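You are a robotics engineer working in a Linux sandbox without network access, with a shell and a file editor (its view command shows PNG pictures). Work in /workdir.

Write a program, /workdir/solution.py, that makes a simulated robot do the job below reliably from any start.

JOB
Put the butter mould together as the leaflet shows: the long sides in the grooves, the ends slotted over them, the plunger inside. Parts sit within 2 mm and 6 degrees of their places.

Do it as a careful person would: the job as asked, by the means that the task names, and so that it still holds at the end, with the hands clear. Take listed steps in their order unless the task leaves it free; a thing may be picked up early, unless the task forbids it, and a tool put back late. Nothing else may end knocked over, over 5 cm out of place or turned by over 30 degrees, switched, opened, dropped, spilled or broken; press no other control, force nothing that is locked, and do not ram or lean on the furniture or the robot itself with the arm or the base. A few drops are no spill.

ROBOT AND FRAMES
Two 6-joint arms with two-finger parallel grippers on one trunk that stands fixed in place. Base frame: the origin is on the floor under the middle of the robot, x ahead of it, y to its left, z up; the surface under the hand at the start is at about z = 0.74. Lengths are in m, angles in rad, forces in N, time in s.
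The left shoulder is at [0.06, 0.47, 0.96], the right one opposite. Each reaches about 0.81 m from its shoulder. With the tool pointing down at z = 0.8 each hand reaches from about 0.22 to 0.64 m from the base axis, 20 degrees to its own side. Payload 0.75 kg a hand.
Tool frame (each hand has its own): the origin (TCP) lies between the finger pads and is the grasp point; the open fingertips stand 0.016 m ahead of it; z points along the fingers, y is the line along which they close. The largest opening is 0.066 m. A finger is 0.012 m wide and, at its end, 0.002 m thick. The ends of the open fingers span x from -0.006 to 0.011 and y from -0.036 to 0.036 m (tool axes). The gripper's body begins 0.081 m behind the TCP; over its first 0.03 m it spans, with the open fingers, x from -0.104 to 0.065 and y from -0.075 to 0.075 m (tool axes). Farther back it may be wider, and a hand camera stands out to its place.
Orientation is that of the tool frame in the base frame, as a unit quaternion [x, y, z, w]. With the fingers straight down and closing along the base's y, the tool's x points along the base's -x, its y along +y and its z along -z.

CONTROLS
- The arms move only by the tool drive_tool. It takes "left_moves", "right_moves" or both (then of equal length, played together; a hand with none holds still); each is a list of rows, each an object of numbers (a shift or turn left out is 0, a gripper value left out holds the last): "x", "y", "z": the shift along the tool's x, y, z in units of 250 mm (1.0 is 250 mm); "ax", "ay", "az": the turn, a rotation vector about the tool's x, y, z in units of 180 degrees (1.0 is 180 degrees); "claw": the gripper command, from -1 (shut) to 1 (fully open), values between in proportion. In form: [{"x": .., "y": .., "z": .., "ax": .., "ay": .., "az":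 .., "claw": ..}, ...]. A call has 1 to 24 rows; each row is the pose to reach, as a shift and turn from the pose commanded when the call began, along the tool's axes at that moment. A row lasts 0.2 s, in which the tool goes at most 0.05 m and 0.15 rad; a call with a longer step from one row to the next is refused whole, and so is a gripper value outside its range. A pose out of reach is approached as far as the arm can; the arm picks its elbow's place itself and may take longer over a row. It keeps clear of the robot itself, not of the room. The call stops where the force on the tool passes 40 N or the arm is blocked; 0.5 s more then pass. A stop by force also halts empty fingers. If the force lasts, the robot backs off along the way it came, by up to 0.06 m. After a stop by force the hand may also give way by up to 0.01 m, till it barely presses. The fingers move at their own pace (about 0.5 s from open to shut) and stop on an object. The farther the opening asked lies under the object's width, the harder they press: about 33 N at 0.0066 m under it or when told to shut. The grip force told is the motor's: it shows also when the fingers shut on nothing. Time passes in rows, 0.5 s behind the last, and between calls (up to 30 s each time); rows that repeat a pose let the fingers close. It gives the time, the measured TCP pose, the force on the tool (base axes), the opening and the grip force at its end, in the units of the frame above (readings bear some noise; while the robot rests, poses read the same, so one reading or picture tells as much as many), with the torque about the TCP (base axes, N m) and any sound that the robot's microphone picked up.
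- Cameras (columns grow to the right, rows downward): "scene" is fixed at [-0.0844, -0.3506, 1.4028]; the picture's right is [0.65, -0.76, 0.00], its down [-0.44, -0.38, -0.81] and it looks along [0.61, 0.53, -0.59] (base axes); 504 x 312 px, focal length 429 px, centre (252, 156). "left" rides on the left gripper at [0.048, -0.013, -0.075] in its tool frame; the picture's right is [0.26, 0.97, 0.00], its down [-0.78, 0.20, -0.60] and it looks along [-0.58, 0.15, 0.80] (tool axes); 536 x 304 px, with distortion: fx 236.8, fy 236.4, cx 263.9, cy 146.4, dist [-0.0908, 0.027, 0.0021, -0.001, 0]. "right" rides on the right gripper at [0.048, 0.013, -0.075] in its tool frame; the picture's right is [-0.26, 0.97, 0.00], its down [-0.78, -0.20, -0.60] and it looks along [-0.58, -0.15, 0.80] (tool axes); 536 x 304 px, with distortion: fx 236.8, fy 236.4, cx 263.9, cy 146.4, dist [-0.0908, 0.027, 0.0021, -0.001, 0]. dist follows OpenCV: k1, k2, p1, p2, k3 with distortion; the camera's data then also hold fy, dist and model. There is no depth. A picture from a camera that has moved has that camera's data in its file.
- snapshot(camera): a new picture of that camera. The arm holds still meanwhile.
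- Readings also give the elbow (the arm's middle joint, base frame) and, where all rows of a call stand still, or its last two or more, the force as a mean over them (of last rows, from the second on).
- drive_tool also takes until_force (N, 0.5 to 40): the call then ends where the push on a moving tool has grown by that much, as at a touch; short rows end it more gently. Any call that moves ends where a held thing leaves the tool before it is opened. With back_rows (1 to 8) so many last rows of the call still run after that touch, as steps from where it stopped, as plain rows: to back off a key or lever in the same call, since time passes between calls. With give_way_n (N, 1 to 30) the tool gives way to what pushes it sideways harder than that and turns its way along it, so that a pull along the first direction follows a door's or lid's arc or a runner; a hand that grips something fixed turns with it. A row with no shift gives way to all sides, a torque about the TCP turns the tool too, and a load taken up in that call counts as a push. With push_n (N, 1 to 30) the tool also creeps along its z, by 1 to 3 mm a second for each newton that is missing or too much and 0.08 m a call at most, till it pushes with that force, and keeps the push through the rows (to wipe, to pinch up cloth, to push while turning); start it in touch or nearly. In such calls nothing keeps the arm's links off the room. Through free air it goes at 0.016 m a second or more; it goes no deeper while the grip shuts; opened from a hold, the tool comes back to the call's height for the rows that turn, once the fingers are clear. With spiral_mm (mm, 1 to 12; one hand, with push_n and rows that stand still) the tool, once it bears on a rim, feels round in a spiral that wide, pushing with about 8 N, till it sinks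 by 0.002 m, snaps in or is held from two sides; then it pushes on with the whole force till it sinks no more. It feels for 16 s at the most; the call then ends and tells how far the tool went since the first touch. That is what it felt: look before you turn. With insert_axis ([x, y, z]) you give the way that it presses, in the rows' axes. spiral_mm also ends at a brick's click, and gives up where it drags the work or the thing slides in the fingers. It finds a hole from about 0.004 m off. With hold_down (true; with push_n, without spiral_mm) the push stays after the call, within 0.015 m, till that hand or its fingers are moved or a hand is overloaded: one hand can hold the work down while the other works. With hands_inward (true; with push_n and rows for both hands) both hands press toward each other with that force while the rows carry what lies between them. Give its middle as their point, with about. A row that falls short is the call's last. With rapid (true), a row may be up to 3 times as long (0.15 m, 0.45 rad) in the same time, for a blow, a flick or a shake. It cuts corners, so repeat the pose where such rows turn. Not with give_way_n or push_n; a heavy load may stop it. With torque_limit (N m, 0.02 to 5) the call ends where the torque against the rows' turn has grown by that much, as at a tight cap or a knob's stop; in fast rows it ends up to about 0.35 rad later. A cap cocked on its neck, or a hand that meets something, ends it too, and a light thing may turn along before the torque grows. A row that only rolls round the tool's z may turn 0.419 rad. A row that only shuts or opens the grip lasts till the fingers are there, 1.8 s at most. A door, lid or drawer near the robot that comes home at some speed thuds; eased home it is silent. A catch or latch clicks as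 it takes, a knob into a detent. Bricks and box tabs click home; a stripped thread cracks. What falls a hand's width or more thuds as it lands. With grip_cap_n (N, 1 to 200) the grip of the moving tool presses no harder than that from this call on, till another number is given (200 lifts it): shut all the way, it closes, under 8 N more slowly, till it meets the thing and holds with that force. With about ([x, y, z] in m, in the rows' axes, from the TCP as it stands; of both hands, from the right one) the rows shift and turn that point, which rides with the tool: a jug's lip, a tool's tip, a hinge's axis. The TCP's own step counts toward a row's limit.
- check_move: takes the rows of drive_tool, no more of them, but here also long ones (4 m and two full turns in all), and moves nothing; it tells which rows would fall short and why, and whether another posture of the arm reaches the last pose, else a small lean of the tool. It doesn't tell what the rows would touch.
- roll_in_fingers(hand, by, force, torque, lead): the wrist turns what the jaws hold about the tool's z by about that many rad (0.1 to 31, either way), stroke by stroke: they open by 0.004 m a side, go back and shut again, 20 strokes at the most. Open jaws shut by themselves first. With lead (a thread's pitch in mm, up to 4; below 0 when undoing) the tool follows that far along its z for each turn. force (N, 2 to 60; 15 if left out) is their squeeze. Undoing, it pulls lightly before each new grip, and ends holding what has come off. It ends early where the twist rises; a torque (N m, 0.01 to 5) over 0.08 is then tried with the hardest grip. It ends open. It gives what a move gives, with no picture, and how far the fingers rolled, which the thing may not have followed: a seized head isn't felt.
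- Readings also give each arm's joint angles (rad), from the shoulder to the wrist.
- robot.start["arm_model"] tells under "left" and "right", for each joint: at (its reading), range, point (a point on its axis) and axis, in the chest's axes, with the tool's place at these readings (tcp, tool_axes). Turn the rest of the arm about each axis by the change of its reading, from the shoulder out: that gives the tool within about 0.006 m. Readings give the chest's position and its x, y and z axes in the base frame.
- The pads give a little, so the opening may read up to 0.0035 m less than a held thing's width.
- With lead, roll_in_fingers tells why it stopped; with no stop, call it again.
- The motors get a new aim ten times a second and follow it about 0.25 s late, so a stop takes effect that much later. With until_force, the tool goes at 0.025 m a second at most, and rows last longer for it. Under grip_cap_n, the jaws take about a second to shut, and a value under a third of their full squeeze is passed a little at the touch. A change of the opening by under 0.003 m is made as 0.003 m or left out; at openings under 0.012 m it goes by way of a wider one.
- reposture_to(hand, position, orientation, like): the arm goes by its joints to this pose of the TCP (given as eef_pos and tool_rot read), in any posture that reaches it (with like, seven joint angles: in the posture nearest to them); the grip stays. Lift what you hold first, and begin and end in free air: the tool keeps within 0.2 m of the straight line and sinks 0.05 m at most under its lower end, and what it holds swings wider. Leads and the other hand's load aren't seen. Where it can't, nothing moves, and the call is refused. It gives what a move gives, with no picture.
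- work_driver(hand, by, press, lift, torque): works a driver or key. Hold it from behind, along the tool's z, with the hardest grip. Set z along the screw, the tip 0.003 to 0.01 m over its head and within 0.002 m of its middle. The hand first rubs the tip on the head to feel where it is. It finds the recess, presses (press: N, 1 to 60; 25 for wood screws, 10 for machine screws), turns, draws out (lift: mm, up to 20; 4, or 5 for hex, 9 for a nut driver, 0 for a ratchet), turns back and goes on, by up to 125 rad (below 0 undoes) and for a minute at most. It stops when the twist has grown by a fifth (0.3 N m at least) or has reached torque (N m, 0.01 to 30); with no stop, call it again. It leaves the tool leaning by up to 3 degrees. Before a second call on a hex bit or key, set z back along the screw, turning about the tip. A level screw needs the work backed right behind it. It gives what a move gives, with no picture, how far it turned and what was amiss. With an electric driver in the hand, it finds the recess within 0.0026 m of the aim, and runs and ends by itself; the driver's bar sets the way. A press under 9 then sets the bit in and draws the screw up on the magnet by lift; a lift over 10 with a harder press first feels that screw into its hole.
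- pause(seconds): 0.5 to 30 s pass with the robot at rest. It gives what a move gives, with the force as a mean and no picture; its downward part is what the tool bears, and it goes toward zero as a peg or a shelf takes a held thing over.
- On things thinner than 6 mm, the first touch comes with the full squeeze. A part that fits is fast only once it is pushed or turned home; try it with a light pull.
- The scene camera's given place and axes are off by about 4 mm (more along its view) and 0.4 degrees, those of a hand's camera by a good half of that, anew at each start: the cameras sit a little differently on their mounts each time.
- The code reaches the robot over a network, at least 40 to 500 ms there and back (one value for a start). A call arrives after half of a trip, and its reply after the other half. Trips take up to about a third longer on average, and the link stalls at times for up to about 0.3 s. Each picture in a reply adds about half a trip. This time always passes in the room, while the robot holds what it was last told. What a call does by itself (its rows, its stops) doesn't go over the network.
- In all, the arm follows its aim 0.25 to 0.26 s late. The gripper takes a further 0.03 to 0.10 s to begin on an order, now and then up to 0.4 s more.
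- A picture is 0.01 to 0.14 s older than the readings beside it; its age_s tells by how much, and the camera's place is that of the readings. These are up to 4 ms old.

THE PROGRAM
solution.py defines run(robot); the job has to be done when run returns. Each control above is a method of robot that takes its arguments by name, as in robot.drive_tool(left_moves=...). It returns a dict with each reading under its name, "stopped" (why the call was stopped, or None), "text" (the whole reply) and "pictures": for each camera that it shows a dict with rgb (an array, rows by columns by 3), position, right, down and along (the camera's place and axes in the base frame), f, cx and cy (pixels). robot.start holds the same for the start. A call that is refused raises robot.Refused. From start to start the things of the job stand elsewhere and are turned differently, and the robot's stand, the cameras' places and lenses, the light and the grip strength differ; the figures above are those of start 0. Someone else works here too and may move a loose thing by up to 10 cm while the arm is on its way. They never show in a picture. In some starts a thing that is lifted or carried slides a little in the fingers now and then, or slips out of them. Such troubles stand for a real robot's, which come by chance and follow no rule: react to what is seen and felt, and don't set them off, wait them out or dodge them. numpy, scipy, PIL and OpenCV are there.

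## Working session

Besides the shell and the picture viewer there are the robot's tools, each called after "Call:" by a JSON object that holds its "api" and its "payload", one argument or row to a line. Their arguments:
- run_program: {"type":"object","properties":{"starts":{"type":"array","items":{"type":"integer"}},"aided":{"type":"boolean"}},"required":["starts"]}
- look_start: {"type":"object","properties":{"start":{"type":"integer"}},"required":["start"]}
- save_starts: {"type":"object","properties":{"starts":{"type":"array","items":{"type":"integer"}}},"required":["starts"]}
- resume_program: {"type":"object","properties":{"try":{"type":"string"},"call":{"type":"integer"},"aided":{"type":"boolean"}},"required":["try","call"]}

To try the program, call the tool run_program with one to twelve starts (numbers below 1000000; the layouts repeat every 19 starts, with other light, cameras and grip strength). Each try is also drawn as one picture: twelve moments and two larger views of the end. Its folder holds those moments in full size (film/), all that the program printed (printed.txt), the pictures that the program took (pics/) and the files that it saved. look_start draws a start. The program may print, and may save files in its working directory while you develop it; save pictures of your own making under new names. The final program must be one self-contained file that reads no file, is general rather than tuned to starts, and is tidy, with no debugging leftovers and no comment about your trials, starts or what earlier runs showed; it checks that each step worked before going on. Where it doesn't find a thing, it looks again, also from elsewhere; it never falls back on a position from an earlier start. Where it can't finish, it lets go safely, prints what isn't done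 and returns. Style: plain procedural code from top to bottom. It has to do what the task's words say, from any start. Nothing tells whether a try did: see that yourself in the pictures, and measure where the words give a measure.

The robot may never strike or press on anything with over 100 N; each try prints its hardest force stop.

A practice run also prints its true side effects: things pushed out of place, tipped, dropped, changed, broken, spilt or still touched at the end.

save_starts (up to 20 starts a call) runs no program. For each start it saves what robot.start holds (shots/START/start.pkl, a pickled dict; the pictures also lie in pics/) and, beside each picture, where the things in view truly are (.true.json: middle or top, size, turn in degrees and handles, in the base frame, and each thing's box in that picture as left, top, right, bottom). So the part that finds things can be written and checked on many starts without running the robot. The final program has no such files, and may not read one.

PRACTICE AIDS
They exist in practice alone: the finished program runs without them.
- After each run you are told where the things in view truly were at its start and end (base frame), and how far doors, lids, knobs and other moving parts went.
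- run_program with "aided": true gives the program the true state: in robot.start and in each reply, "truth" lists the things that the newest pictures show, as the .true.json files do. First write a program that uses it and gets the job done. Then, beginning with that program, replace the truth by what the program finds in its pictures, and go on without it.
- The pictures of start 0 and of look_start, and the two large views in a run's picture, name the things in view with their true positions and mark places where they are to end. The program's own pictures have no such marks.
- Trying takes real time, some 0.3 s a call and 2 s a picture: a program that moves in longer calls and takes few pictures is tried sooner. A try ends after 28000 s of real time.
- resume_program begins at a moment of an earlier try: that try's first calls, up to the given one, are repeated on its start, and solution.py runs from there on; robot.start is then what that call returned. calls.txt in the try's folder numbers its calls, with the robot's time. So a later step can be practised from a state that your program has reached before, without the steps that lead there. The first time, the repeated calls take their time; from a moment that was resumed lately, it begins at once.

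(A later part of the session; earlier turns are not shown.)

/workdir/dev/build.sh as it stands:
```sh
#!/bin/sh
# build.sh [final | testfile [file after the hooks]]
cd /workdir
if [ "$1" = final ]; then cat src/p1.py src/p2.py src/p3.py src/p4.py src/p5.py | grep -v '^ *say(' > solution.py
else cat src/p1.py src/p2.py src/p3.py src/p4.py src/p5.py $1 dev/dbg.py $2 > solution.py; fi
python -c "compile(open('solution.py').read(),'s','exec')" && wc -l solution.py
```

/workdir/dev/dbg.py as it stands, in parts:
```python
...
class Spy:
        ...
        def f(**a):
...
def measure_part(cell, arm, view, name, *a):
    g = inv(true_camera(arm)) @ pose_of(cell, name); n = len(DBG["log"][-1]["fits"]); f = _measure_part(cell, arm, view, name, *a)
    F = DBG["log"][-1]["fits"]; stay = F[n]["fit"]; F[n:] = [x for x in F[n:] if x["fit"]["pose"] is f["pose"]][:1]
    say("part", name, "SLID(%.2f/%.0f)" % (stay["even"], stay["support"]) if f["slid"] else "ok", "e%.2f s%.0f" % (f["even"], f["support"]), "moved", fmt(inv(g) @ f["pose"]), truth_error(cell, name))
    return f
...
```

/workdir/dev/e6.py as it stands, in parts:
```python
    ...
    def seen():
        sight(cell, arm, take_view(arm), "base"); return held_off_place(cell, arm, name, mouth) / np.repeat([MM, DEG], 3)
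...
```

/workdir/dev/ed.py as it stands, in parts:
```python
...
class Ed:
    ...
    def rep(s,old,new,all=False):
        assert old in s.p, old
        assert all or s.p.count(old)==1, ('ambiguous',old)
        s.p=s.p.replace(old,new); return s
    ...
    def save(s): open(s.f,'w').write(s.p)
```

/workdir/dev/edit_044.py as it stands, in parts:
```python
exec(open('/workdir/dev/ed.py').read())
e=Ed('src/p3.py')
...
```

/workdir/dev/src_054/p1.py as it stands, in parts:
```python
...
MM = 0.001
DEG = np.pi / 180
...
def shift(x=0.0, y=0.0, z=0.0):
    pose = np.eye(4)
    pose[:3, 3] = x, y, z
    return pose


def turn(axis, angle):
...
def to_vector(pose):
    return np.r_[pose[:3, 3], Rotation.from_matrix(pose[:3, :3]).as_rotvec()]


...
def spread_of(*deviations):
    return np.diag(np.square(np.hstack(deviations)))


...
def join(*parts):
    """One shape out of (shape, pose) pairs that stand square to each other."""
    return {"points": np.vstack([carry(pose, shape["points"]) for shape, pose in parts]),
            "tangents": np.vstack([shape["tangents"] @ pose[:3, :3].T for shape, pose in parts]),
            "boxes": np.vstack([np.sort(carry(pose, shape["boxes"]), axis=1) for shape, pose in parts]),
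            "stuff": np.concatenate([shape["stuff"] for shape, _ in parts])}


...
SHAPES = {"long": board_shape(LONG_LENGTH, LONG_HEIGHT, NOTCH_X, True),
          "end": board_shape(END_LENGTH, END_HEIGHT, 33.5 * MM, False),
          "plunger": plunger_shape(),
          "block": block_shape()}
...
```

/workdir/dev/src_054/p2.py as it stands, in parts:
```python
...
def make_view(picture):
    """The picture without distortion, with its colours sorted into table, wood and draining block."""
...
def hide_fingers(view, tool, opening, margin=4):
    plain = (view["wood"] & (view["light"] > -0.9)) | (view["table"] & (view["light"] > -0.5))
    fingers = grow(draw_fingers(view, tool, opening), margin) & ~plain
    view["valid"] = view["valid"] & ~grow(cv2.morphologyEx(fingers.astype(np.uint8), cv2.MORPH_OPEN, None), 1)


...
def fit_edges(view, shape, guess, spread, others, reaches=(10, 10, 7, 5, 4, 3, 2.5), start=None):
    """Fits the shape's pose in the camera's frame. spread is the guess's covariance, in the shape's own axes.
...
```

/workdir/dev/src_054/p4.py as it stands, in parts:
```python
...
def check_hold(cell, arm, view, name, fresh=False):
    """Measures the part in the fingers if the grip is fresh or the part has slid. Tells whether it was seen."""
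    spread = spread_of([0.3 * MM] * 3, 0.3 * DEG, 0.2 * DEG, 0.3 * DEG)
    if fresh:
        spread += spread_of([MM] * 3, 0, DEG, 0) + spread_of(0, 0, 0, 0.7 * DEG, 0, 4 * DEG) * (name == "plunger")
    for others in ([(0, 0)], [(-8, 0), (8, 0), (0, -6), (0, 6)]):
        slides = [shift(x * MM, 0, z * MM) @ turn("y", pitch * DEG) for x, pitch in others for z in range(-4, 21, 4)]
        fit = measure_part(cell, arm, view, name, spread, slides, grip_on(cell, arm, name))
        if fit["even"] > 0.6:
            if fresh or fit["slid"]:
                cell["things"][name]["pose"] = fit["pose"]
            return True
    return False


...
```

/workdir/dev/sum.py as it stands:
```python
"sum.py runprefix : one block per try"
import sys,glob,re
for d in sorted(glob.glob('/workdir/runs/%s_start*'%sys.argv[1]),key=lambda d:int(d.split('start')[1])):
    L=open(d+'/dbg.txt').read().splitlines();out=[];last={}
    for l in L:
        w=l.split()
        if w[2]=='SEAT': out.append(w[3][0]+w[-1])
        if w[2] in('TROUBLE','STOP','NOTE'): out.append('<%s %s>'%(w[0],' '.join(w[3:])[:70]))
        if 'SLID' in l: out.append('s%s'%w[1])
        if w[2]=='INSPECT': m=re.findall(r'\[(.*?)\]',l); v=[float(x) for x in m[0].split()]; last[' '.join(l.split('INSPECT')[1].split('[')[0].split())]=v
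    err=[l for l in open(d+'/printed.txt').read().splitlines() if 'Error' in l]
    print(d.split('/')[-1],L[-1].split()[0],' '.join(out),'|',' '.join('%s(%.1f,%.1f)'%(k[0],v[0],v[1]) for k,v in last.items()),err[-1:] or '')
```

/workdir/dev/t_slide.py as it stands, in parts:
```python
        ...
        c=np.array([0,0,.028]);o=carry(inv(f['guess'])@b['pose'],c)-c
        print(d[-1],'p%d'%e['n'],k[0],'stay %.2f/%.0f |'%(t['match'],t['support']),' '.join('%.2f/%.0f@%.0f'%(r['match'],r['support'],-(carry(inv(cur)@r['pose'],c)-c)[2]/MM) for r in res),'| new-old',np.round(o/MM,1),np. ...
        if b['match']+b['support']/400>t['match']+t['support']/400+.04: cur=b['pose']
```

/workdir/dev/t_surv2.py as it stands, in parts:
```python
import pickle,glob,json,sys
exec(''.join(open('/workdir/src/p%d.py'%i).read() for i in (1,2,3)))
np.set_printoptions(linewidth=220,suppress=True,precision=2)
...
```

View /workdir/dev/z1.png

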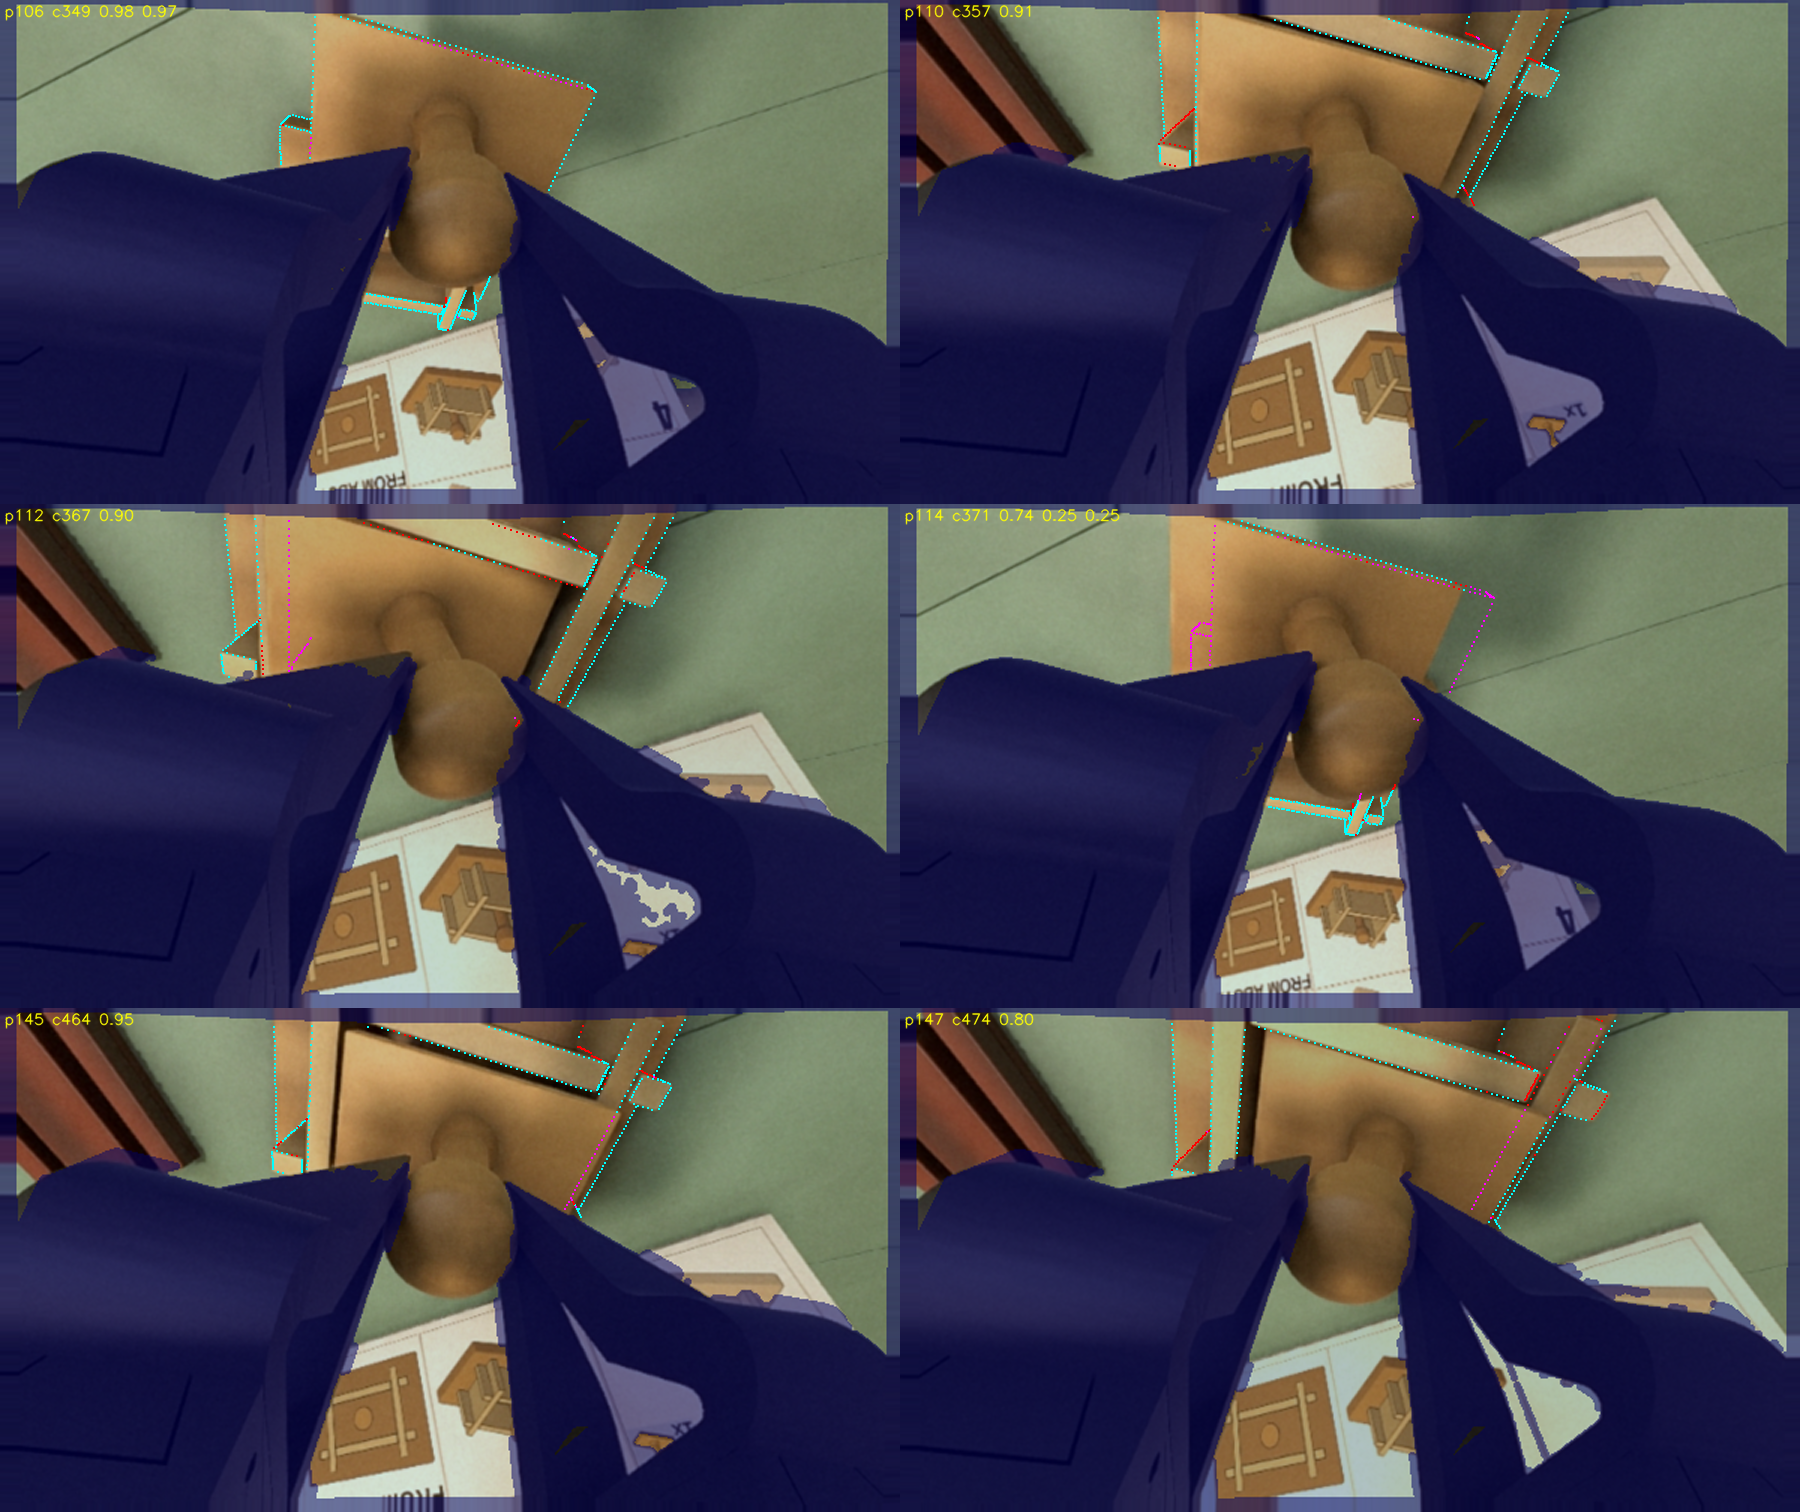

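```bash
cd /workdir && sed -n 1,342p src/p2.py
```

```text
# ---------------------------------------------------------------- pictures

def camera_pose(picture):
    pose = shift(*picture["position"])
    pose[:3, :3] = Rotation.from_matrix(np.array([picture[k] for k in ("right", "down", "along")]).T).as_matrix()
    return pose


def make_view(picture):
    """The picture without distortion, with its colours sorted into table, wood and draining block."""
    rgb = np.asarray(picture["rgb"], np.float32)
    focal, centre = picture["f"], np.array([picture["cx"], picture["cy"]]) - 0.5
    valid = np.ones(rgb.shape[:2], np.float32)
    if "dist" in picture:
        pad = np.array([32, 16])
        old = np.array([[focal, 0, centre[0]], [0, picture["fy"], centre[1]], [0, 0, 1]])
        centre = centre + pad
        new = np.array([[focal, 0, centre[0]], [0, focal, centre[1]], [0, 0, 1]])
        size = (rgb.shape[1] + 2 * int(pad[0]), rgb.shape[0] + 2 * int(pad[1]))
        maps = cv2.initUndistortRectifyMap(old, np.array(picture["dist"], float), None, new, size, cv2.CV_32FC1)
        rgb = np.clip(cv2.remap(rgb, *maps, cv2.INTER_CUBIC, borderMode=cv2.BORDER_REPLICATE), 0, 255)
        valid = cv2.remap(valid, *maps, cv2.INTER_NEAREST)
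    smooth = cv2.GaussianBlur(rgb, (0, 0), 0.8) + 4
    red, green, blue = smooth.transpose(2, 0, 1)
    greenish = (green ** 2 > 1.25 * red * blue) & (green > 0.92 * red) & (green > 50)
    table = np.median(smooth[greenish], axis=0) if greenish.sum() > 300 else np.array([112.0, 126.0, 98.0])
    level = np.log(smooth / table).astype(np.float32)
    light, warm, yellow = level.mean(2), level[..., 0] - level[..., 1], level[..., 1] - level[..., 2]
    block = (warm > 0.38) & (warm - 0.6 * yellow > 0.42) & (light < -0.25)
    soft = np.log((cv2.GaussianBlur(rgb, (0, 0), 0.6) + 20) / (table + 16))
    return {"focal": focal, "centre": centre, "valid": valid > 0, "light": light,
            "table": (abs(warm) < 0.11) & (yellow > -0.13) & (light > -1.0),
            "wood": (warm > 0.2) & (yellow > 0.03) & (light > -1.3) & ~block,
            "block": block,
            "linear": ((cv2.GaussianBlur(rgb, (0, 0), 0.5) / table) ** 2.2).astype(np.float32),
            "tones": np.dstack([soft.mean(2), 2.5 * (soft[..., 0] - soft[..., 1]),
                                soft[..., 1] - soft[..., 2]]).astype(np.float32)}


def project(view, points):
    return view["focal"] * points[..., :2] / np.maximum(points[..., 2:], 4 * MM) + view["centre"]


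def rays_of(view, pixels):
    return np.c_[(pixels - view["centre"]) / view["focal"], np.ones(len(pixels))]


def grow(mask, pixels):
    kernel = cv2.getStructuringElement(cv2.MORPH_ELLIPSE, (2 * pixels + 1,) * 2)
    return cv2.dilate(mask.astype(np.uint8), kernel) > 0


def fill_hull(canvas, pixels, value):
    hull = cv2.convexHull(np.round(np.clip(pixels, -4000, 4000) * 8).astype(np.int32))
    cv2.fillConvexPoly(canvas, hull, int(value), shift=3)


def draw_fingers(view, tool, opening, hulls=FINGER):
    """Where the fingers are in the picture; tool is in the camera's frame."""
    canvas = np.zeros(view["valid"].shape, np.uint8)
    for hull in hulls:
        for side in (1, -1):
            fill_hull(canvas, project(view, carry(tool, (hull + [0, opening / 2, 0]) * [1, side, 1])), 1)
    return canvas > 0


def hide_fingers(view, tool, opening, margin=4):
    plain = (view["wood"] & (view["light"] > -0.9)) | (view["table"] & (view["light"] > -0.5))
    fingers = grow(draw_fingers(view, tool, opening), margin) & ~plain
    view["valid"] = view["valid"] & ~grow(cv2.morphologyEx(fingers.astype(np.uint8), cv2.MORPH_OPEN, None), 1)


def find_camera_offset(view, mount, opening):
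    """How far the camera sits off its given place, across its view, from where the fingertips show."""
    dark = cv2.GaussianBlur(np.clip((-0.75 - view["light"]) * 4, -1, 1), (0, 0), 0.7)
    tips = np.arange(dark.shape[0])[:, None] < 0.62 * dark.shape[0]
    near = grow(draw_fingers(view, inv(mount), opening, FINGER[:1]), 25) & tips & view["valid"]

    def misfit(offset):
        mask = draw_fingers(view, inv(mount @ shift(*offset)), opening, FINGER[:2])
        rim = near & grow(~mask, 7)
        return 3 * (norm(offset) / MM) ** 2 + dark[rim & grow(mask, 7) & ~mask].sum() - dark[rim & mask].sum()

    best = np.zeros(2)
    for step, count in ((MM, 6), (0.25 * MM, 3)):
        best = min((best + step * (np.array(cell) - count) for cell in np.ndindex((2 * count + 1,) * 2)), key=misfit)
    return best


def draw_shape(view, shape, pose):
    """The shape's stuff in each pixel; pose is in the camera's frame."""
    canvas = np.zeros(view["valid"].shape, np.uint8)
    for i in np.argsort(shape["stuff"] != BLOCK, kind="stable"):
        points = carry(pose, corners(shape["boxes"][i]))
        if points[:, 2].min() > 10 * MM:
            fill_hull(canvas, project(view, points), shape["stuff"][i])
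    return canvas


def knob_outline(view, pose):
    """The plunger as a shape whose only edge is its knob's outline in this view."""
    pixels = project(view, carry(pose, KNOB_POINTS)).astype(np.float32)
    ring = KNOB_POINTS[cv2.convexHull(pixels, returnPoints=False)[:, 0]]
    tangents = np.roll(ring, -1, axis=0) - np.roll(ring, 1, axis=0)
    return {"points": ring, "tangents": tangents / norm(tangents, axis=1, keepdims=True),
            "boxes": SHAPES["plunger"]["boxes"][:1], "stuff": np.array([WOOD])}


def with_knob(view, shape, pose):
    """The plunger's shape with its knob's outline added: a plate that lies on its edge tells too little alone."""
    knob = knob_outline(view, pose)
    return dict(shape, **{key: np.vstack([shape[key], knob[key]]) for key in ("points", "tangents")})


def cast(rays, bodies):
    """Depth, stuff and face of what each ray of the camera meets first among the (shape, pose) bodies."""
    depth, stuff, face = np.full(len(rays), 9.0), np.full(len(rays), TABLE), np.zeros(len(rays), int)
    rows = np.arange(len(rays))
    for number, (shape, pose) in enumerate(bodies):
        way = rays @ pose[:3, :3]
        way[abs(way) < 1e-9] = 1e-9
        steps = (shape["boxes"] - inv(pose)[:3, 3])[:, :, None] / way
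        enter, leave = np.minimum(steps[:, 0], steps[:, 1]), np.maximum(steps[:, 0], steps[:, 1]).min(2)
        reach = enter.max(2)
        reach[(reach > leave) | (reach < 0)] = 9.0
        first = reach.argmin(0)
        closer = reach[first, rows] < depth
        depth[closer] = reach[first, rows][closer]
        stuff[closer] = shape["stuff"][first][closer]
        face[closer] = 1 + 3 * number + enter[first, rows].argmax(1)[closer]
    return depth, stuff, face


# ---------------------------------------------------------------- fitting a shape's edges

# How light, warmth and yellowness change across an edge from one stuff to another.
TONES = {TABLE: np.array([0, 0, 0]), WOOD: np.array([0, 1, 0.2]), BLOCK: np.array([-0.8, 1.1, 0]),
         GROOVE: np.array([-1.2, 0.7, -0.2])}


def edge_normals(view, points, tangents):
    along = project(view, points + 0.1 * MM * tangents) - project(view, points)
    length = norm(along, axis=1)
    return along[:, ::-1] * [1, -1] / (length[:, None] + 1e-12), length * 20


def visible_edges(view, shape, pose, others):
    """The edge points that show, the change of tone expected across each (0 if unknown) and their weights."""
    points = carry(pose, shape["points"])
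    pixels = project(view, points)
    height, width = view["valid"].shape
    chosen = np.flatnonzero((points[:, 2] > 0.02) & (pixels > 1).all(1) & (pixels < [width - 2, height - 2]).all(1))
    column, row = np.round(pixels[chosen]).astype(int).T
    chosen = chosen[~grow(~view["valid"], 2)[row, column]]
    bodies = [(shape, pose)] + others
    chosen = chosen[cast(rays_of(view, pixels[chosen]), bodies)[0] > points[chosen, 2] - 0.7 * MM]
    normals, spacing = edge_normals(view, points[chosen], shape["tangents"][chosen] @ pose[:3, :3].T)
    beside = [cast(rays_of(view, pixels[chosen] + step * normals), bodies) for step in (-3, -0.4, 0.4, 3)]
    stuff, face = np.array([hit[1] for hit in beside]), np.array([hit[2] for hit in beside])
    tones = np.array([TONES[k] for k in range(4)])
    change = tones[stuff[2]] - tones[stuff[1]]
    change /= norm(change, axis=1, keepdims=True) + 1e-9
    outline = stuff[1] != stuff[2]
    crowded = (stuff[0] != stuff[1]) | (stuff[2] != stuff[3])
    creased = (face[0] != face[1]) | (face[2] != face[3])
    weights = np.minimum(spacing / 3, 1) * np.where(outline, 1, 0.5)
    weights *= np.select([crowded | (creased & ~outline), creased], [0.15, 0.35], 1)
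    weights *= np.where((stuff[1] == WOOD) | (stuff[2] == WOOD), 1, 0.4)
    return chosen, change, weights


def match_edges(view, pixels, normals, change, reach):
    """How far along its normal each edge point finds an edge in the picture, and how clear that edge is."""
    steps = np.arange(-reach - 3.5, reach + 3.6, 0.5)
    line = pixels[:, None] + steps[:, None] * normals[:, None]
    sideways = normals[:, None, ::-1] * [1, -1]

    def profile(image):
        spots = [(line + k * sideways).astype(np.float32) for k in (-1, 0, 1)]
        return sum(cv2.remap(image, s[..., 0], s[..., 1], cv2.INTER_LINEAR, borderMode=cv2.BORDER_REPLICATE)
                   for s in spots) / 3

    tones = profile(view["tones"])
    slope = np.roll(tones, -2, 1) - np.roll(tones, 2, 1)
    signed = (slope * change[:, None]).sum(2)
    strength = np.where(change.any(1)[:, None], signed, norm(slope, axis=2))
    strength[profile((~view["valid"]).astype(np.float32)) > 0] = 0
    peaks = (strength >= np.roll(strength, 1, 1)) & (strength > np.roll(strength, -1, 1)) & (abs(steps) <= reach)
    merit = peaks * np.clip(strength, 0, 0.35) * np.exp(-0.5 * (steps / (0.7 * reach)) ** 2)
    rows, best = np.arange(len(pixels)), np.clip(merit.argmax(1), 7, len(steps) - 8)
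    # The place itself comes from linear light, in which blur doesn't shift an edge.
    window = best[:, None] + np.arange(-4, 5)
    colours = profile(view["linear"])[rows[:, None], window]
    rise = np.maximum((np.diff(colours, axis=1) * (colours[:, -1:] - colours[:, :1])).sum(2), 0) + 1e-12
    offset = (rise * (steps[window[:, 1:]] - 0.25)).sum(1) / rise.sum(1)
    return offset, np.clip((strength[rows, best] - 0.04) / 0.1, 0, 1) * (merit.max(1) > 0)


def fit_edges(view, shape, guess, spread, others, reaches=(10, 10, 7, 5, 4, 3, 2.5), start=None):
    """Fits the shape's pose in the camera's frame. spread is the guess's covariance, in the shape's own axes.
    In the result, "match" is the share of edges that agree; in "even" short edges count as much as long ones."""
    pose, prior = guess if start is None else start, inv(spread)
    for step, reach in enumerate(reaches):
        if step % 2 == 0:
            chosen, change, weights = visible_edges(view, shape, pose, others)
            if weights.sum() < 3:
                return {"pose": guess, "support": 0.0, "match": 0.0, "even": 0.0, "spread": spread}
        local = shape["points"][chosen]
        pixels = project(view, carry(pose, local))
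        normals, _ = edge_normals(view, carry(pose, local), shape["tangents"][chosen] @ pose[:3, :3].T)
        offset, clear = match_edges(view, pixels, normals, change, reach)
        found = pixels + offset[:, None] * normals
        for _ in range(3):
            points = carry(pose, local)
            error = ((project(view, points) - found) * normals).sum(1)
            pull = np.c_[normals, -(normals * points[:, :2]).sum(1) / points[:, 2]] * view["focal"] / points[:, 2:]
            pull = pull @ pose[:3, :3]
            jacobian = np.c_[pull, np.cross(local, pull)]
            trust = weights * clear / (1 + (error / (0.22 * reach)) ** 2)
            information = jacobian.T @ (jacobian * trust[:, None]) + prior
            gradient = jacobian.T @ (trust * error) + prior @ to_vector(inv(guess) @ pose)
            pose = pose @ from_vector(-np.linalg.solve(information, gradient))
    agrees = weights * (clear > 0.3) * (abs(error) < np.maximum(1, 0.45 * MM * view["focal"] / points[:, 2]))
    outline = weights * np.where(change.any(1), 1, 0.3)
    direction = abs(shape["tangents"][chosen]).argmax(1)
    even = outline / (np.bincount(direction, outline)[direction] + 5)
    return {"pose": pose, "support": agrees.sum(), "spread": inv(information),
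            "match": np.average(agrees > 0, weights=outline), "even": np.average(agrees > 0, weights=even)}


# ---------------------------------------------------------------- finding a shape by its colours

def colour_evidence(view, others):
    """Per stuff, how much each pixel speaks for it. Known wood tells nothing; a known block counts as table."""
    drawn = np.array([draw_shape(view, shape, pose) for shape, pose in others] + [np.zeros_like(view["valid"])])
    usable, backdrop = view["valid"] & np.isin(drawn, (TABLE, BLOCK)).all(0), (drawn == BLOCK).any(0)
    table, wood, block = (mask * usable.astype(np.float32) for mask in (
        view["table"] | (backdrop & ~view["wood"]), view["wood"], view["block"] & ~backdrop))
    pale = usable * (view["light"] > 0.1) * (1 - wood) * (1 - table)
    dark = usable * (view["light"] < -0.6) * (1 - table)
    return {TABLE: 0.6 * table - wood - block, WOOD: wood - table - pale - 0.4 * block,
            BLOCK: block + 0.3 * (dark - block) - table - pale - 0.4 * wood, GROOVE: dark - table - pale}


def slide_shape(view, evidence, shape, pose, reach):
    """Slides the shape's outline over the picture; gives the best score (1 at most) and its shift in pixels."""
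    drawn = draw_shape(view, shape, pose)
    if not drawn.any():
        return -1.0, np.zeros(2)
    border = int(np.clip(7 * MM * view["focal"] / pose[2, 3], 2, 9))
    x, y, width, height = cv2.boundingRect(drawn)
    x, y = x - border, y - border
    width, height = width + 2 * border, height + 2 * border
    drawn = np.pad(drawn, border)[y + border:y + border + height, x + border:x + border + width]
    total, pad = 0, reach + border
    for stuff, image in evidence.items():
        stencil = (grow(drawn, border) & (drawn == TABLE) if stuff == TABLE else drawn == stuff).astype(np.float32)
        if stencil.any():
            area = np.pad(image.astype(np.float32), pad)[y + border:, x + border:]
            total = total + cv2.matchTemplate(area[:height + 2 * reach, :width + 2 * reach], stencil, cv2.TM_CCORR)
    _, best, _, place = cv2.minMaxLoc(total)
    return best / (0.6 * grow(drawn, border).sum() + 0.4 * np.count_nonzero(drawn)), np.array(place) - reach


def drop_to_height(view, camera, pixels, height):
    rays = rays_of(view, np.atleast_2d(pixels)) @ camera[:3, :3].T
    return camera[:3, 3] + rays * ((height - camera[2, 3]) / np.minimum(rays[:, 2], -0.05))[:, None]


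def search_near(view, camera, evidence, shape, seed, yaws, reach):
    """The best (score, pose) of the shape, resting like seed and turned by one of the yaws, near the seed."""
    middle, best = carry(seed, middle_of(shape)), (-1.0, seed)
    for yaw in yaws:
        pose = shift(*middle) @ turn("z", yaw) @ shift(*-middle) @ seed
        score, moved = slide_shape(view, evidence, shape, inv(camera) @ pose, reach)
        if score > best[0]:
            pixel = project(view, carry(inv(camera), middle)) + moved
            best = (score, shift(*drop_to_height(view, camera, pixel, middle[2])[0] - middle) @ pose)
    return best


def search_table(view, camera, shape, others, rest=np.eye(4)):
    """Likely poses of the shape anywhere on the table, the best first. rest is how it lies there."""
    evidence = colour_evidence(view, others)
    things = (evidence[WOOD] > 0.5) | (evidence[BLOCK] > 0.5)
    things = cv2.morphologyEx(things.astype(np.uint8), cv2.MORPH_OPEN, np.ones((2, 2)))
    rows, columns = np.nonzero(things & grow(view["table"], 6))
    spots = drop_to_height(view, camera, np.c_[columns, rows], TABLE_Z + 0.02)[:, :2]
    spots = spots[(spots > [0.18, -0.6]).all(1) & (spots < [0.85, 0.9]).all(1)]
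    seeds = []
    while len(spots) > 15 and len(seeds) < 24:
        sample = spots[::len(spots) // 200 + 1]
        near = norm(sample[:, None] - spots, axis=2) < 0.06
        seeds.append(spots[near[near.sum(1).argmax()]].mean(0))
        spots = spots[norm(spots - seeds[-1], axis=1) > 0.07]
    found = []
    for x, y in seeds:
        seed = on_table(x, y, 0) @ rest
        scale = view["focal"] / norm(seed[:3, 3] - camera[:3, 3])
        found.append(search_near(view, camera, evidence, shape, seed, np.arange(0, 360, 15) * DEG,
                                 int(0.06 * scale) + 2) + (scale,))
    found = sorted(found, key=lambda item: -item[0])[:4]
    found = [search_near(view, camera, evidence, shape, pose, np.arange(-12, 13, 4) * DEG, int(0.015 * scale) + 2)
             for _, pose, scale in found]
    return sorted(found, key=lambda item: -item[0])


# ---------------------------------------------------------------- finding a shape by its edges, where colour fails

def stray_edges(view, others, count=8):
    """For each of so many directions, how near each pixel is to an edge of wood that nothing known accounts for."""
    across, down = (cv2.Sobel(view["tones"], cv2.CV_32F, *order) / 8 for order in ((1, 0), (0, 1)))
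    doubled, known = ((across + 1j * down) ** 2).sum(2), ~view["valid"]
    for i, (shape, pose) in enumerate(others):
        chosen = visible_edges(view, shape, pose, others[:i] + others[i + 1:])[0]
        column, row = np.round(project(view, carry(pose, shape["points"][chosen]))).astype(int).T
        known[row, column] = True
    weak = (abs(doubled) < 0.025 ** 2) | grow(known, 2) | ~grow(view["wood"], 2)
    blanks = [weak | (abs(wrap(np.angle(doubled) - 2 * np.pi * i / count)) > 0.6) for i in range(count)]
    gaps = np.array([cv2.distanceTransform(blank.astype(np.uint8), cv2.DIST_L2, 3) for blank in blanks])
    return np.exp(-np.minimum(gaps, 20) ** 2 / 8)


def scan_edges(view, camera, shape, others, rests, point):
    """Likely poses of the shape around the point, lying in one of these ways, the best first."""
    nearness, steps, found = stray_edges(view, others), np.arange(-110, 111, 5) * MM, []
    spots = np.array([(point[0] + x, point[1] + y, TABLE_Z) for x, y in product(steps, steps)])
    for rest, yaw in product(rests, np.arange(0, 360, 10) * DEG):
        turned = turn("z", yaw) @ rest
        pose = inv(camera) @ on_table(*point[:2], 0) @ turned
        points = carry(pose, shape["points"])
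        shown = np.flatnonzero(cast(points / points[:, 2:], [(shape, pose)])[0] > points[:, 2] - 0.7 * MM)[::5]
        normals, weights = edge_normals(view, points[shown], shape["tangents"][shown] @ pose[:3, :3].T)
        direction = np.round(np.arctan2(*normals.T[::-1]) * len(nearness) / np.pi).astype(int) % len(nearness)
        outline = carry(turned, shape["points"][shown]) @ camera[:3, :3]
        pixels = np.round(project(view, carry(inv(camera), spots)[:, None] + outline)).astype(int)
        column, row = np.clip(pixels, 0, np.array(nearness.shape[:0:-1]) - 1).transpose(2, 0, 1)
        scores = nearness[direction, row, column] @ weights / weights.sum()
        found.append((scores.max(), shift(*spots[scores.argmax()]) @ turned))
    return sorted(found, key=lambda item: -item[0])
```

```bash
cd /workdir && cat > dev/t_hold.py <<'E'
import sys,pickle,glob
exec(''.join(open('/workdir/src/p%d.py'%i).read() for i in (1,2,3)))
np.set_printoptions(linewidth=220,suppress=True,precision=1)
L=pickle.load(open('runs/054_start310/log.pkl','rb'))
for n in (106,110,111,114,121,129,145,146,149,156,163,169):
    E=[e for e in L if e['n']==n][-1]
    view=make_view(E['picture']); tool,opening=E['fingers']; hide_fingers(view,tool,opening)
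    F=[f for f in E['fits'] if len(f['shape']['points'])==len(SHAPES['plunger']['points'])]
    if F: f=F[0]; expected=f['guess']; others=f['others']; last=(expected,others)
    else:
        expected=last[0]; b=E['fits'][0]; others=[(b['shape'],b['fit']['pose'])]
    if F and n in(129,169): expected=prev
    prev=expected
    pivot=inv(expected)@tool
    spread = spread_of([0.3 * MM] * 3, 0.3 * DEG, 0.2 * DEG, 0.3 * DEG)+spread_of([MM] * 3, 0, DEG, 0) + spread_of(0, 0, 0, 0.7 * DEG, 0, 4 * DEG)
    axes = np.kron(np.eye(2), pivot[:3, :3]); axes[:3, 3:] = np.cross(pivot[:3, 3], pivot[:3, :3].T).T
    shape=SHAPES['plunger']
    stay=fit_edges(view,shape,expected,axes@spread@axes.T,others,(5,4,3,2.5))
    loose = axes @ (spread + spread_of(1.5 * MM, 0, 4 * MM, 0.5 * DEG, 3 * DEG, 0.3 * DEG)) @ axes.T
    d=lambda f: to_vector(inv(expected@pivot)@f['pose']@pivot)/np.repeat([MM,DEG],3)
    print(n,'stay %.2f/%.0f'%(stay['even'],stay['support']),d(stay))
    for name,others2 in (('pitch',[(0,p) for p in(-6,6)]),('x',[(-8,0),(8,0)]),('p12',[(0,-12),(0,12)]),('roll',None)):
        S=[shift(x*MM,0,z*MM)@turn('y',p*DEG) for x,p in others2 for z in range(-4,21,4)] if others2 else [shift(z=z*MM)@turn('x',r*DEG) for r in(-12,-6,6,12) for z in range(-4,13,4)]
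        best=max((fit_edges(view,shape,expected@pivot@s@inv(pivot),loose,others) for s in S),key=lambda f:f['even'])
        print('    ',name,'%.2f/%.0f'%(best['even'],best['support']),d(best))
E
python dev/t_hold.py
```

```text
106 stay 0.98/70 [-0.2 -0.1 -0.1 -0.   0.1  0.1]
     pitch 0.98/56 [ 0.7 -0.  -0.2 -0.  -0.7  0.1]
     x 0.97/56 [ 4.6  0.  -0.6  0.1 -3.9  0.2]
     p12 0.97/57 [ 2.  -0.1 -0.2 -0.  -1.8  0.1]
     roll 0.81/70 [  1.9   1.4 -14.5   5.8  -0.2   0.8]
110 stay 0.23/6 [ 0.  -1.   0.4  0.7 -0.2  0.7]
     pitch 0.92/26 [ 1.  -2.2 -2.2  2.2 -1.3 -0.3]
     x 0.84/51 [-2.3 -2.4 -1.6  2.2  1.7 -0. ]
     p12 0.47/19 [-0.5 -2.3  0.9  2.2  9.6 -0.7]
     roll 0.98/59 [-0.5  1.4 -2.4  5.2  1.7  0.3]
111 stay 0.57/28 [ 0.2 -0.2  0.1  0.2  0.2 -0. ]
     pitch 0.91/26 [ 1.4 -2.3 -2.7  2.3 -1.6 -0.4]
     x 0.81/51 [-3.  -2.3 -1.6  2.2  2.9 -0.6]
     p12 0.48/15 [-0.6 -0.2 12.  -0.5  7.  -2.7]
     roll 0.98/47 [ 0.6  1.5 -3.   5.3  0.2  0.5]
114 stay 0.33/15 [-0.6 -0.  -0.1  0.  -0.6 -0.2]
     pitch 0.73/37 [-1.4 -2.4 18.2  2.6 -1.9  0.2]
     x 0.71/71 [-6.3 -1.7 23.7  1.7  1.7  0.1]
     p12 0.73/37 [-1.4 -2.4 17.8  2.6 -1.9  0.2]
     roll 0.97/76 [-0.1  2.1 -3.6 11.8 -0.6  1.2]
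121 stay 0.34/15 [-0.7 -0.1 -0.1  0.1 -0.7 -0. ]
     pitch 0.73/36 [-0.9 -2.1 15.3  2.3 -2.4  0.3]
     x 0.74/66 [-6.6 -0.8 25.1  0.7  1.5  0.1]
     p12 0.73/38 [ 0.5 -0.6 25.   0.7 -4.6  0.2]
     roll 0.98/72 [-0.1 -1.9 -3.9  7.9 -0.8  0.9]
129 stay 0.00/0 [ 0.   0.1  0.  -0.1  0.  -1. ]
     pitch 0.83/118 [ -1.4  -0.1  11.8   0.2 -11.6  -1.1]
     x 0.72/34 [-8.  -0.5 10.2  0.4 -5.8 -1.1]
     p12 0.83/119 [ -0.1  -1.2   5.4   1.4 -11.6  -0.9]
     roll 0.98/54 [-1.   0.2 -6.9  6.  -8.7 -0.3]
145 stay 0.70/14 [-0.1 -0.6 -0.1  0.4 -0.2  0.3]
     pitch 0.74/15 [ 1.6 -0.4 -0.8  0.4 -2.7 -0.3]
     x 0.58/14 [ 9.5 -0.5  0.5  0.6  1.3  0. ]
     p12 0.44/20 [ 2.3 -0.4  1.1  0.6  9.8  0.4]
     roll 0.85/55 [ -4.3   0.2 -10.4   6.9   6.1   1.7]
146 stay 0.62/30 [-0.8 -1.2 -0.4  0.8  0.8  0.6]
     pitch 0.72/14 [-0.6 -0.7 -2.1  0.8  3.2  0.9]
     x 0.61/17 [ 9.4  1.5 13.1 -1.3  0.9 -0.2]
     p12 0.44/21 [ 1.7 -0.9  0.6  1.1 10.   0.4]
     roll 0.87/50 [-3.6  1.8 -3.3 10.8  4.2  2. ]
149 stay 0.47/33 [-0.   0.2 -0.1 -0.2  0.4  0.9]
     pitch 0.52/18 [ 1.9  0.1 15.4 -0.2 -2.9  0.9]
     x 0.42/54 [-5.3  0.2 20.3 -0.3  2.9  0.9]
     p12 0.17/19 [ -1.8   3.2  30.4  -2.7 -10.4  -1.6]
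     roll 0.98/63 [  0.3  -2.1  -2.7 -11.4   0.3  -0.5]
156 stay 0.42/30 [-0.1  0.  -0.1 -0.   0.1  0.3]
     pitch 0.52/18 [ 1.9  0.  15.4 -0.1 -3.2  0.4]
     x 0.47/55 [-4.5  0.1 12.8 -0.1  2.6  0.4]
     p12 0.19/22 [-0.2  2.7 27.2 -2.4  7.   0.3]
     roll 0.98/61 [ 0.4  1.6 -4.7 -7.9  0.1 -0.7]
163 stay 0.44/34 [-0.4  0.1 -0.2 -0.1  0.1  1. ]
     pitch 0.68/39 [ 0.   2.  26.  -2.  -3.   0.7]
     x 0.71/110 [ 5.1  2.3 23.4 -2.  -7.   1.2]
     p12 0.62/37 [-0.2  2.2 25.  -2.  -3.1  0. ]
     roll 0.96/99 [ 0.   0.8 -6.4 -7.7  0.3  0.1]
169 stay 0.02/4 [ 0.3  0.2  0.1 -0.1  0.3 -2.9]
     pitch 0.62/73 [-1.3  1.7  7.3 -1.9  6.7  0.3]
     x 0.94/97 [ 2.3  3.1 -8.7 -3.3  4.3  0.2]
     p12 0.63/73 [-2.   1.5  9.9 -1.6  7.1  0.3]
     roll 0.96/98 [ 1.  -0.9 -7.3 -6.5  5.5 -0.2]
```

```bash
cd /workdir && sed -n 120,160p dev/dbg.py; cat dev/r4.py | head -20; ls dev/r*.py; cat dev/r5.py 2>/dev/null; grep -c . runs/054_start310/calls.txt; sed -n 340,352p runs/054_start310/calls.txt | cut -c1-150
```

```text
        if label == "recover": recover(cell)
        if label == "fit": persist(cell, lambda c: fit_in(c, *args), 1)
        done = persist(cell, globals().get("STEP", assemble), globals().get("RETRIES", 6)); print("done", done)
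        persist(cell, withdraw, 2)
    return run
def _mark(name):
    old = globals()[name]
    def new(cell, *a): checkpoint(cell, name, *a); return old(cell, *a)
    globals()[name] = new
for _n in ("fetch", "fit_in", "recover", "inspect", "hand_over", "take", "find_lost"):
    if _n in globals(): _mark(_n)


def _run(robot):
    cell = {"robot": robot, "things": make_things(), "arms": {hand: make_arm(robot, hand) for hand in SHOULDER}}
    arm=cell["arms"]["left"]; U=np.repeat([MM,DEG],3)
    def snap(): return camera_pose(robot.snapshot(camera="left")["pictures"]["left"]) @ inv(arm["mount"])
    def d(a,b): return to_vector(inv(a)@b)/U
    def rep(): return read_tool(DBG["reply"],"left")
    t0=read_tool(robot.start,"left"); print("start, new snap", d(t0,snap()))
    set_fingers(arm,WIDEST); r=rep(); print("null call: reading moved",d(t0,r),"snap-reply",d(r,snap()))
    for x,y,yaw in ((.45,.19,.6),(.45,.19,-.4),(.36,.05,0),(.45,.45,.3)):
        tool=shift(x,y,.90)@turn("z",yaw)@HALF_TURN@POINT_DOWN
        travel(arm,tool); r=rep(); s=snap(); s2=snap(); print("travel",d(r,s)[[0,1,2,5]],"creep",d(s,s2)[:3])
        for i in range(2):
            settle(arm,tool); r=rep(); s=snap(); s2=snap(); print("settle",d(r,s)[[0,1,2,5]],"creep",d(s,s2)[:3])
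        move(arm,shift(z=-.004)@true_tool(arm,"goal"),step=.0025); r=rep(); s=snap(); s2=snap(); print("  move",d(r,s)[[0,1,2,5]],"creep",d(s,s2)[:3])
dev/r.py
dev/r2.py
dev/r3.py
dev/r4.py
603
340 751.4 s snapshot
341 755.0 s drive_tool
342 755.2 s snapshot
343 759.3 s drive_tool
344 759.5 s snapshot
345 761.4 s drive_tool
346 763.4 s drive_tool
347 763.7 s snapshot
348 768.1 s drive_tool
349 768.3 s snapshot
350 772.8 s drive_tool
351 773.1 s snapshot
352 777.1 s drive_tool
```

```bash
cd /workdir && python - <<'E'
exec(open('/workdir/dev/ed.py').read())
e=Ed('src/p4.py')
e.rep('''    """Measures the part in the fingers if the grip is fresh or the part has slid. Tells whether it was seen."""
''','''    """Measures the part in the fingers if the grip is fresh or the part has slid. Tells whether it was seen.
    The plunger's round knob can also roll between the pads."""
''')
e.rep('''    for others in ([(0, 0)], [(-8, 0), (8, 0), (0, -6), (0, 6)]):
        slides = [shift(x * MM, 0, z * MM) @ turn("y", pitch * DEG) for x, pitch in others for z in range(-4, 21, 4)]
''','''    rolls = range(-12, 13, 4) if name == "plunger" else [0]
    for others in ([(0, 0, roll) for roll in rolls], [(-8, 0, 0), (8, 0, 0), (0, -6, 0), (0, 6, 0)]):
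        slides = [shift(x * MM, 0, z * MM) @ turn("y", pitch * DEG) @ turn("x", roll * DEG)
                  for x, pitch, roll in others for z in range(-4, 21, 4)]
''')
e.save()
E
cat dev/r2.py dev/r3.py; grep -n CHECKPOINT runs/054_start310/dbg.txt | tail -22
```

```text
def resume_at(*_):
    def run(robot):
        cell, args = restore(robot, "041_start203", 297); DBG["calls"] = 265
        for arm in cell["arms"].values():
            arm["joints"] = arm["goal"] = arm["aim"] = joints_for(arm["hand"], read_tool(robot.start, arm["hand"]))
        base = cell["things"]["base"]; yaw = yaw_of(base["pose"])
        base["pose"] = on_table(0.437, 0.134, yaw + wrap(108 * DEG - yaw, np.pi))
        for arm in cell["arms"].values(): arm["anchor"] = None
        recover(cell)
        done = persist(cell, assemble, 5); print("done", done)
        persist(cell, withdraw, 2)
    return run
RESUME = ()


def STEP(cell):
    name="long 2"; arm=cell["arms"]["left"]; place=empty_places(cell)[0][1]; mouth=mouth_of(cell,name,place); U=np.repeat([MM,DEG],3)
    park(cell["arms"]["right"])
    for back, height, go in APPROACH[False]:
        tool = tool_over(cell, name, mouth, height); go(arm, shift(*back * tool[:2, 0]) @ tool); measure_work(cell, name, back < 0.1)
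    print("mount", fmt(arm["mount"]))
    for i in range(8):
        settle(arm, tool_over(cell, name, mouth, 6 * MM)); j=arm["joints"].copy(); a=held_off_place(cell,name,mouth)/U; r=DBG["reply"]
        e=arm["errors"].copy()
        measure_work(cell,name); r2=DBG["reply"]
        print(i,"before",a,"after",held_off_place(cell,name,mouth)/U,"\n   dj",(arm["joints"]-j)*1000,"miss",arm["miss"]*1000,"derr",(arm["errors"]-e)[:12]*1000)
        print("   ",r["left_eef_pos"],r["left_tool_rot"],r2.get("left_eef_pos"),r2.get("left_tool_rot"), fmt(inv(read_tool(r,"left"))@camera_pose(r2["pictures"]["left"])))
    cell["things"][name]["on"]="base"
RESUME=("049_start304",18); RETRIES=1
def withdraw(cell): pass
174:c192 p60 CHECKPOINT take end 1
181:c201 p64 CHECKPOINT fit_in end 1
223:c233 p71 CHECKPOINT inspect
234:c238 p73 CHECKPOINT fetch plunger
235:c238 p73 CHECKPOINT take plunger
242:c250 p77 CHECKPOINT recover
244:c260 p78 CHECKPOINT find_lost
260:c269 p82 CHECKPOINT inspect
274:c283 p86 CHECKPOINT inspect
285:c288 p88 CHECKPOINT fetch plunger
286:c288 p88 CHECKPOINT take plunger
293:c301 p93 CHECKPOINT hand_over left plunger
301:c334 p100 CHECKPOINT take plunger
308:c347 p105 CHECKPOINT fit_in plunger
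377:c425 p131 CHECKPOINT recover
379:c435 p132 CHECKPOINT inspect
390:c440 p134 CHECKPOINT fetch plunger
391:c440 p134 CHECKPOINT take plunger
398:c451 p139 CHECKPOINT fit_in plunger
505:c561 p174 CHECKPOINT inspect
523:c578 p180 CHECKPOINT inspect
541:c595 p186 CHECKPOINT inspect
```

```bash
cd /workdir && printf '\n\nRESUME=("054_start310",347); RETRIES=4\n' > dev/r5.py && dev/build.sh "" dev/r5.py
```

```text
2139 solution.py
```

Call:
{"api": "resume_program", "payload": {
  "try": "054_start310",
  "call": 347,
  "aided": true
}}

```text
start 310: the program ran to its end; ended at 871 s after 59 calls; force stops 0; side effects: none; picture: runs/055_start310/film.png
truly, at the start (base frame, m): butter mould base middle [0.525, 0.199, 0.751], turned -125.0 degrees; long mould side middle [0.45, 0.672, 0.778], turned -27.0 degrees; short mould end middle [0.459, 0.014, 0.774], turned -7.0 degrees; long mould side middle [0.424, 0.622, 0.778], turned -27.0 degrees; short mould end middle [0.453, -0.041, 0.774], turned -7.0 degrees; butter mould plunger middle [0.483, 0.459, 0.783], turned 157.0 degrees; draining block middle [0.456, -0.013, 0.75], turned -97.0 degrees
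truly, at the end (base frame, m): butter mould base middle [0.525, 0.198, 0.751], turned -125.0 degrees; long mould side middle [0.552, 0.179, 0.785], turned 55.0 degrees; short mould end middle [0.493, 0.152, 0.788], turned -35.0 degrees; long mould side middle [0.498, 0.216, 0.785], turned 55.0 degrees; short mould end middle [0.556, 0.243, 0.788], turned 145.0 degrees; butter mould plunger middle [0.524, 0.198, 0.805], turned 55.0 degrees; knurled brass nut middle [0.46, -0.45, 0.746], turned -90.0 degrees; burnt flame crown middle [0.46, -0.54, 0.747], turned -90.0 degrees; new flame crown middle [0.5, -0.33, 0.747], turned -90.0 degrees; pan support middle [0.6, -0.46, 0.759], turned -90.0 degrees; enamel burner cap middle [0.64, -0.32, 0.744], turned -90.0 degrees
done True
cpu 10 s, pictures 16
```

```bash
cd /workdir && python dev/sum.py 055; grep -E "part plunger|SEAT|END|INSPECT plunger" runs/055_start310/dbg.txt | cut -c1-200
```

```text
055_start310 c406 p39.6 sp6 p0.7 | p(-0.2,0.0) l(-1.1,-0.1) l(-0.5,-0.4) e(0.4,0.8) e(0.4,0.9) 
c349 p1 part plunger ok e0.98 s70 moved [-0.1 -0.0 0.2 | 0.05 -0.02 -0.08] true-est [-3.  3.  0.] tilt 1
c361 p4 END [ 6.89 -1.49 39.63 -0.63 -0.28  0.56]
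c361 p4 SEAT plunger 39.6
c365 p6 part plunger SLID(0.32/14) e0.97 s78 moved [-11.8 -0.6 4.9 | -0.51 11.36 -0.96] true-est [-5.  0.  4.] tilt 11
c395 p14 END [ 0.55 -2.31  0.72 -0.85  0.44  0.03]
c395 p14 SEAT plunger 0.7
c403 p16 INSPECT plunger [-0.24  0.01  0.52  0.   -0.01 -0.  ] top 0.5 TRUE [-0.6  0.8  0. ] tilt 0
```

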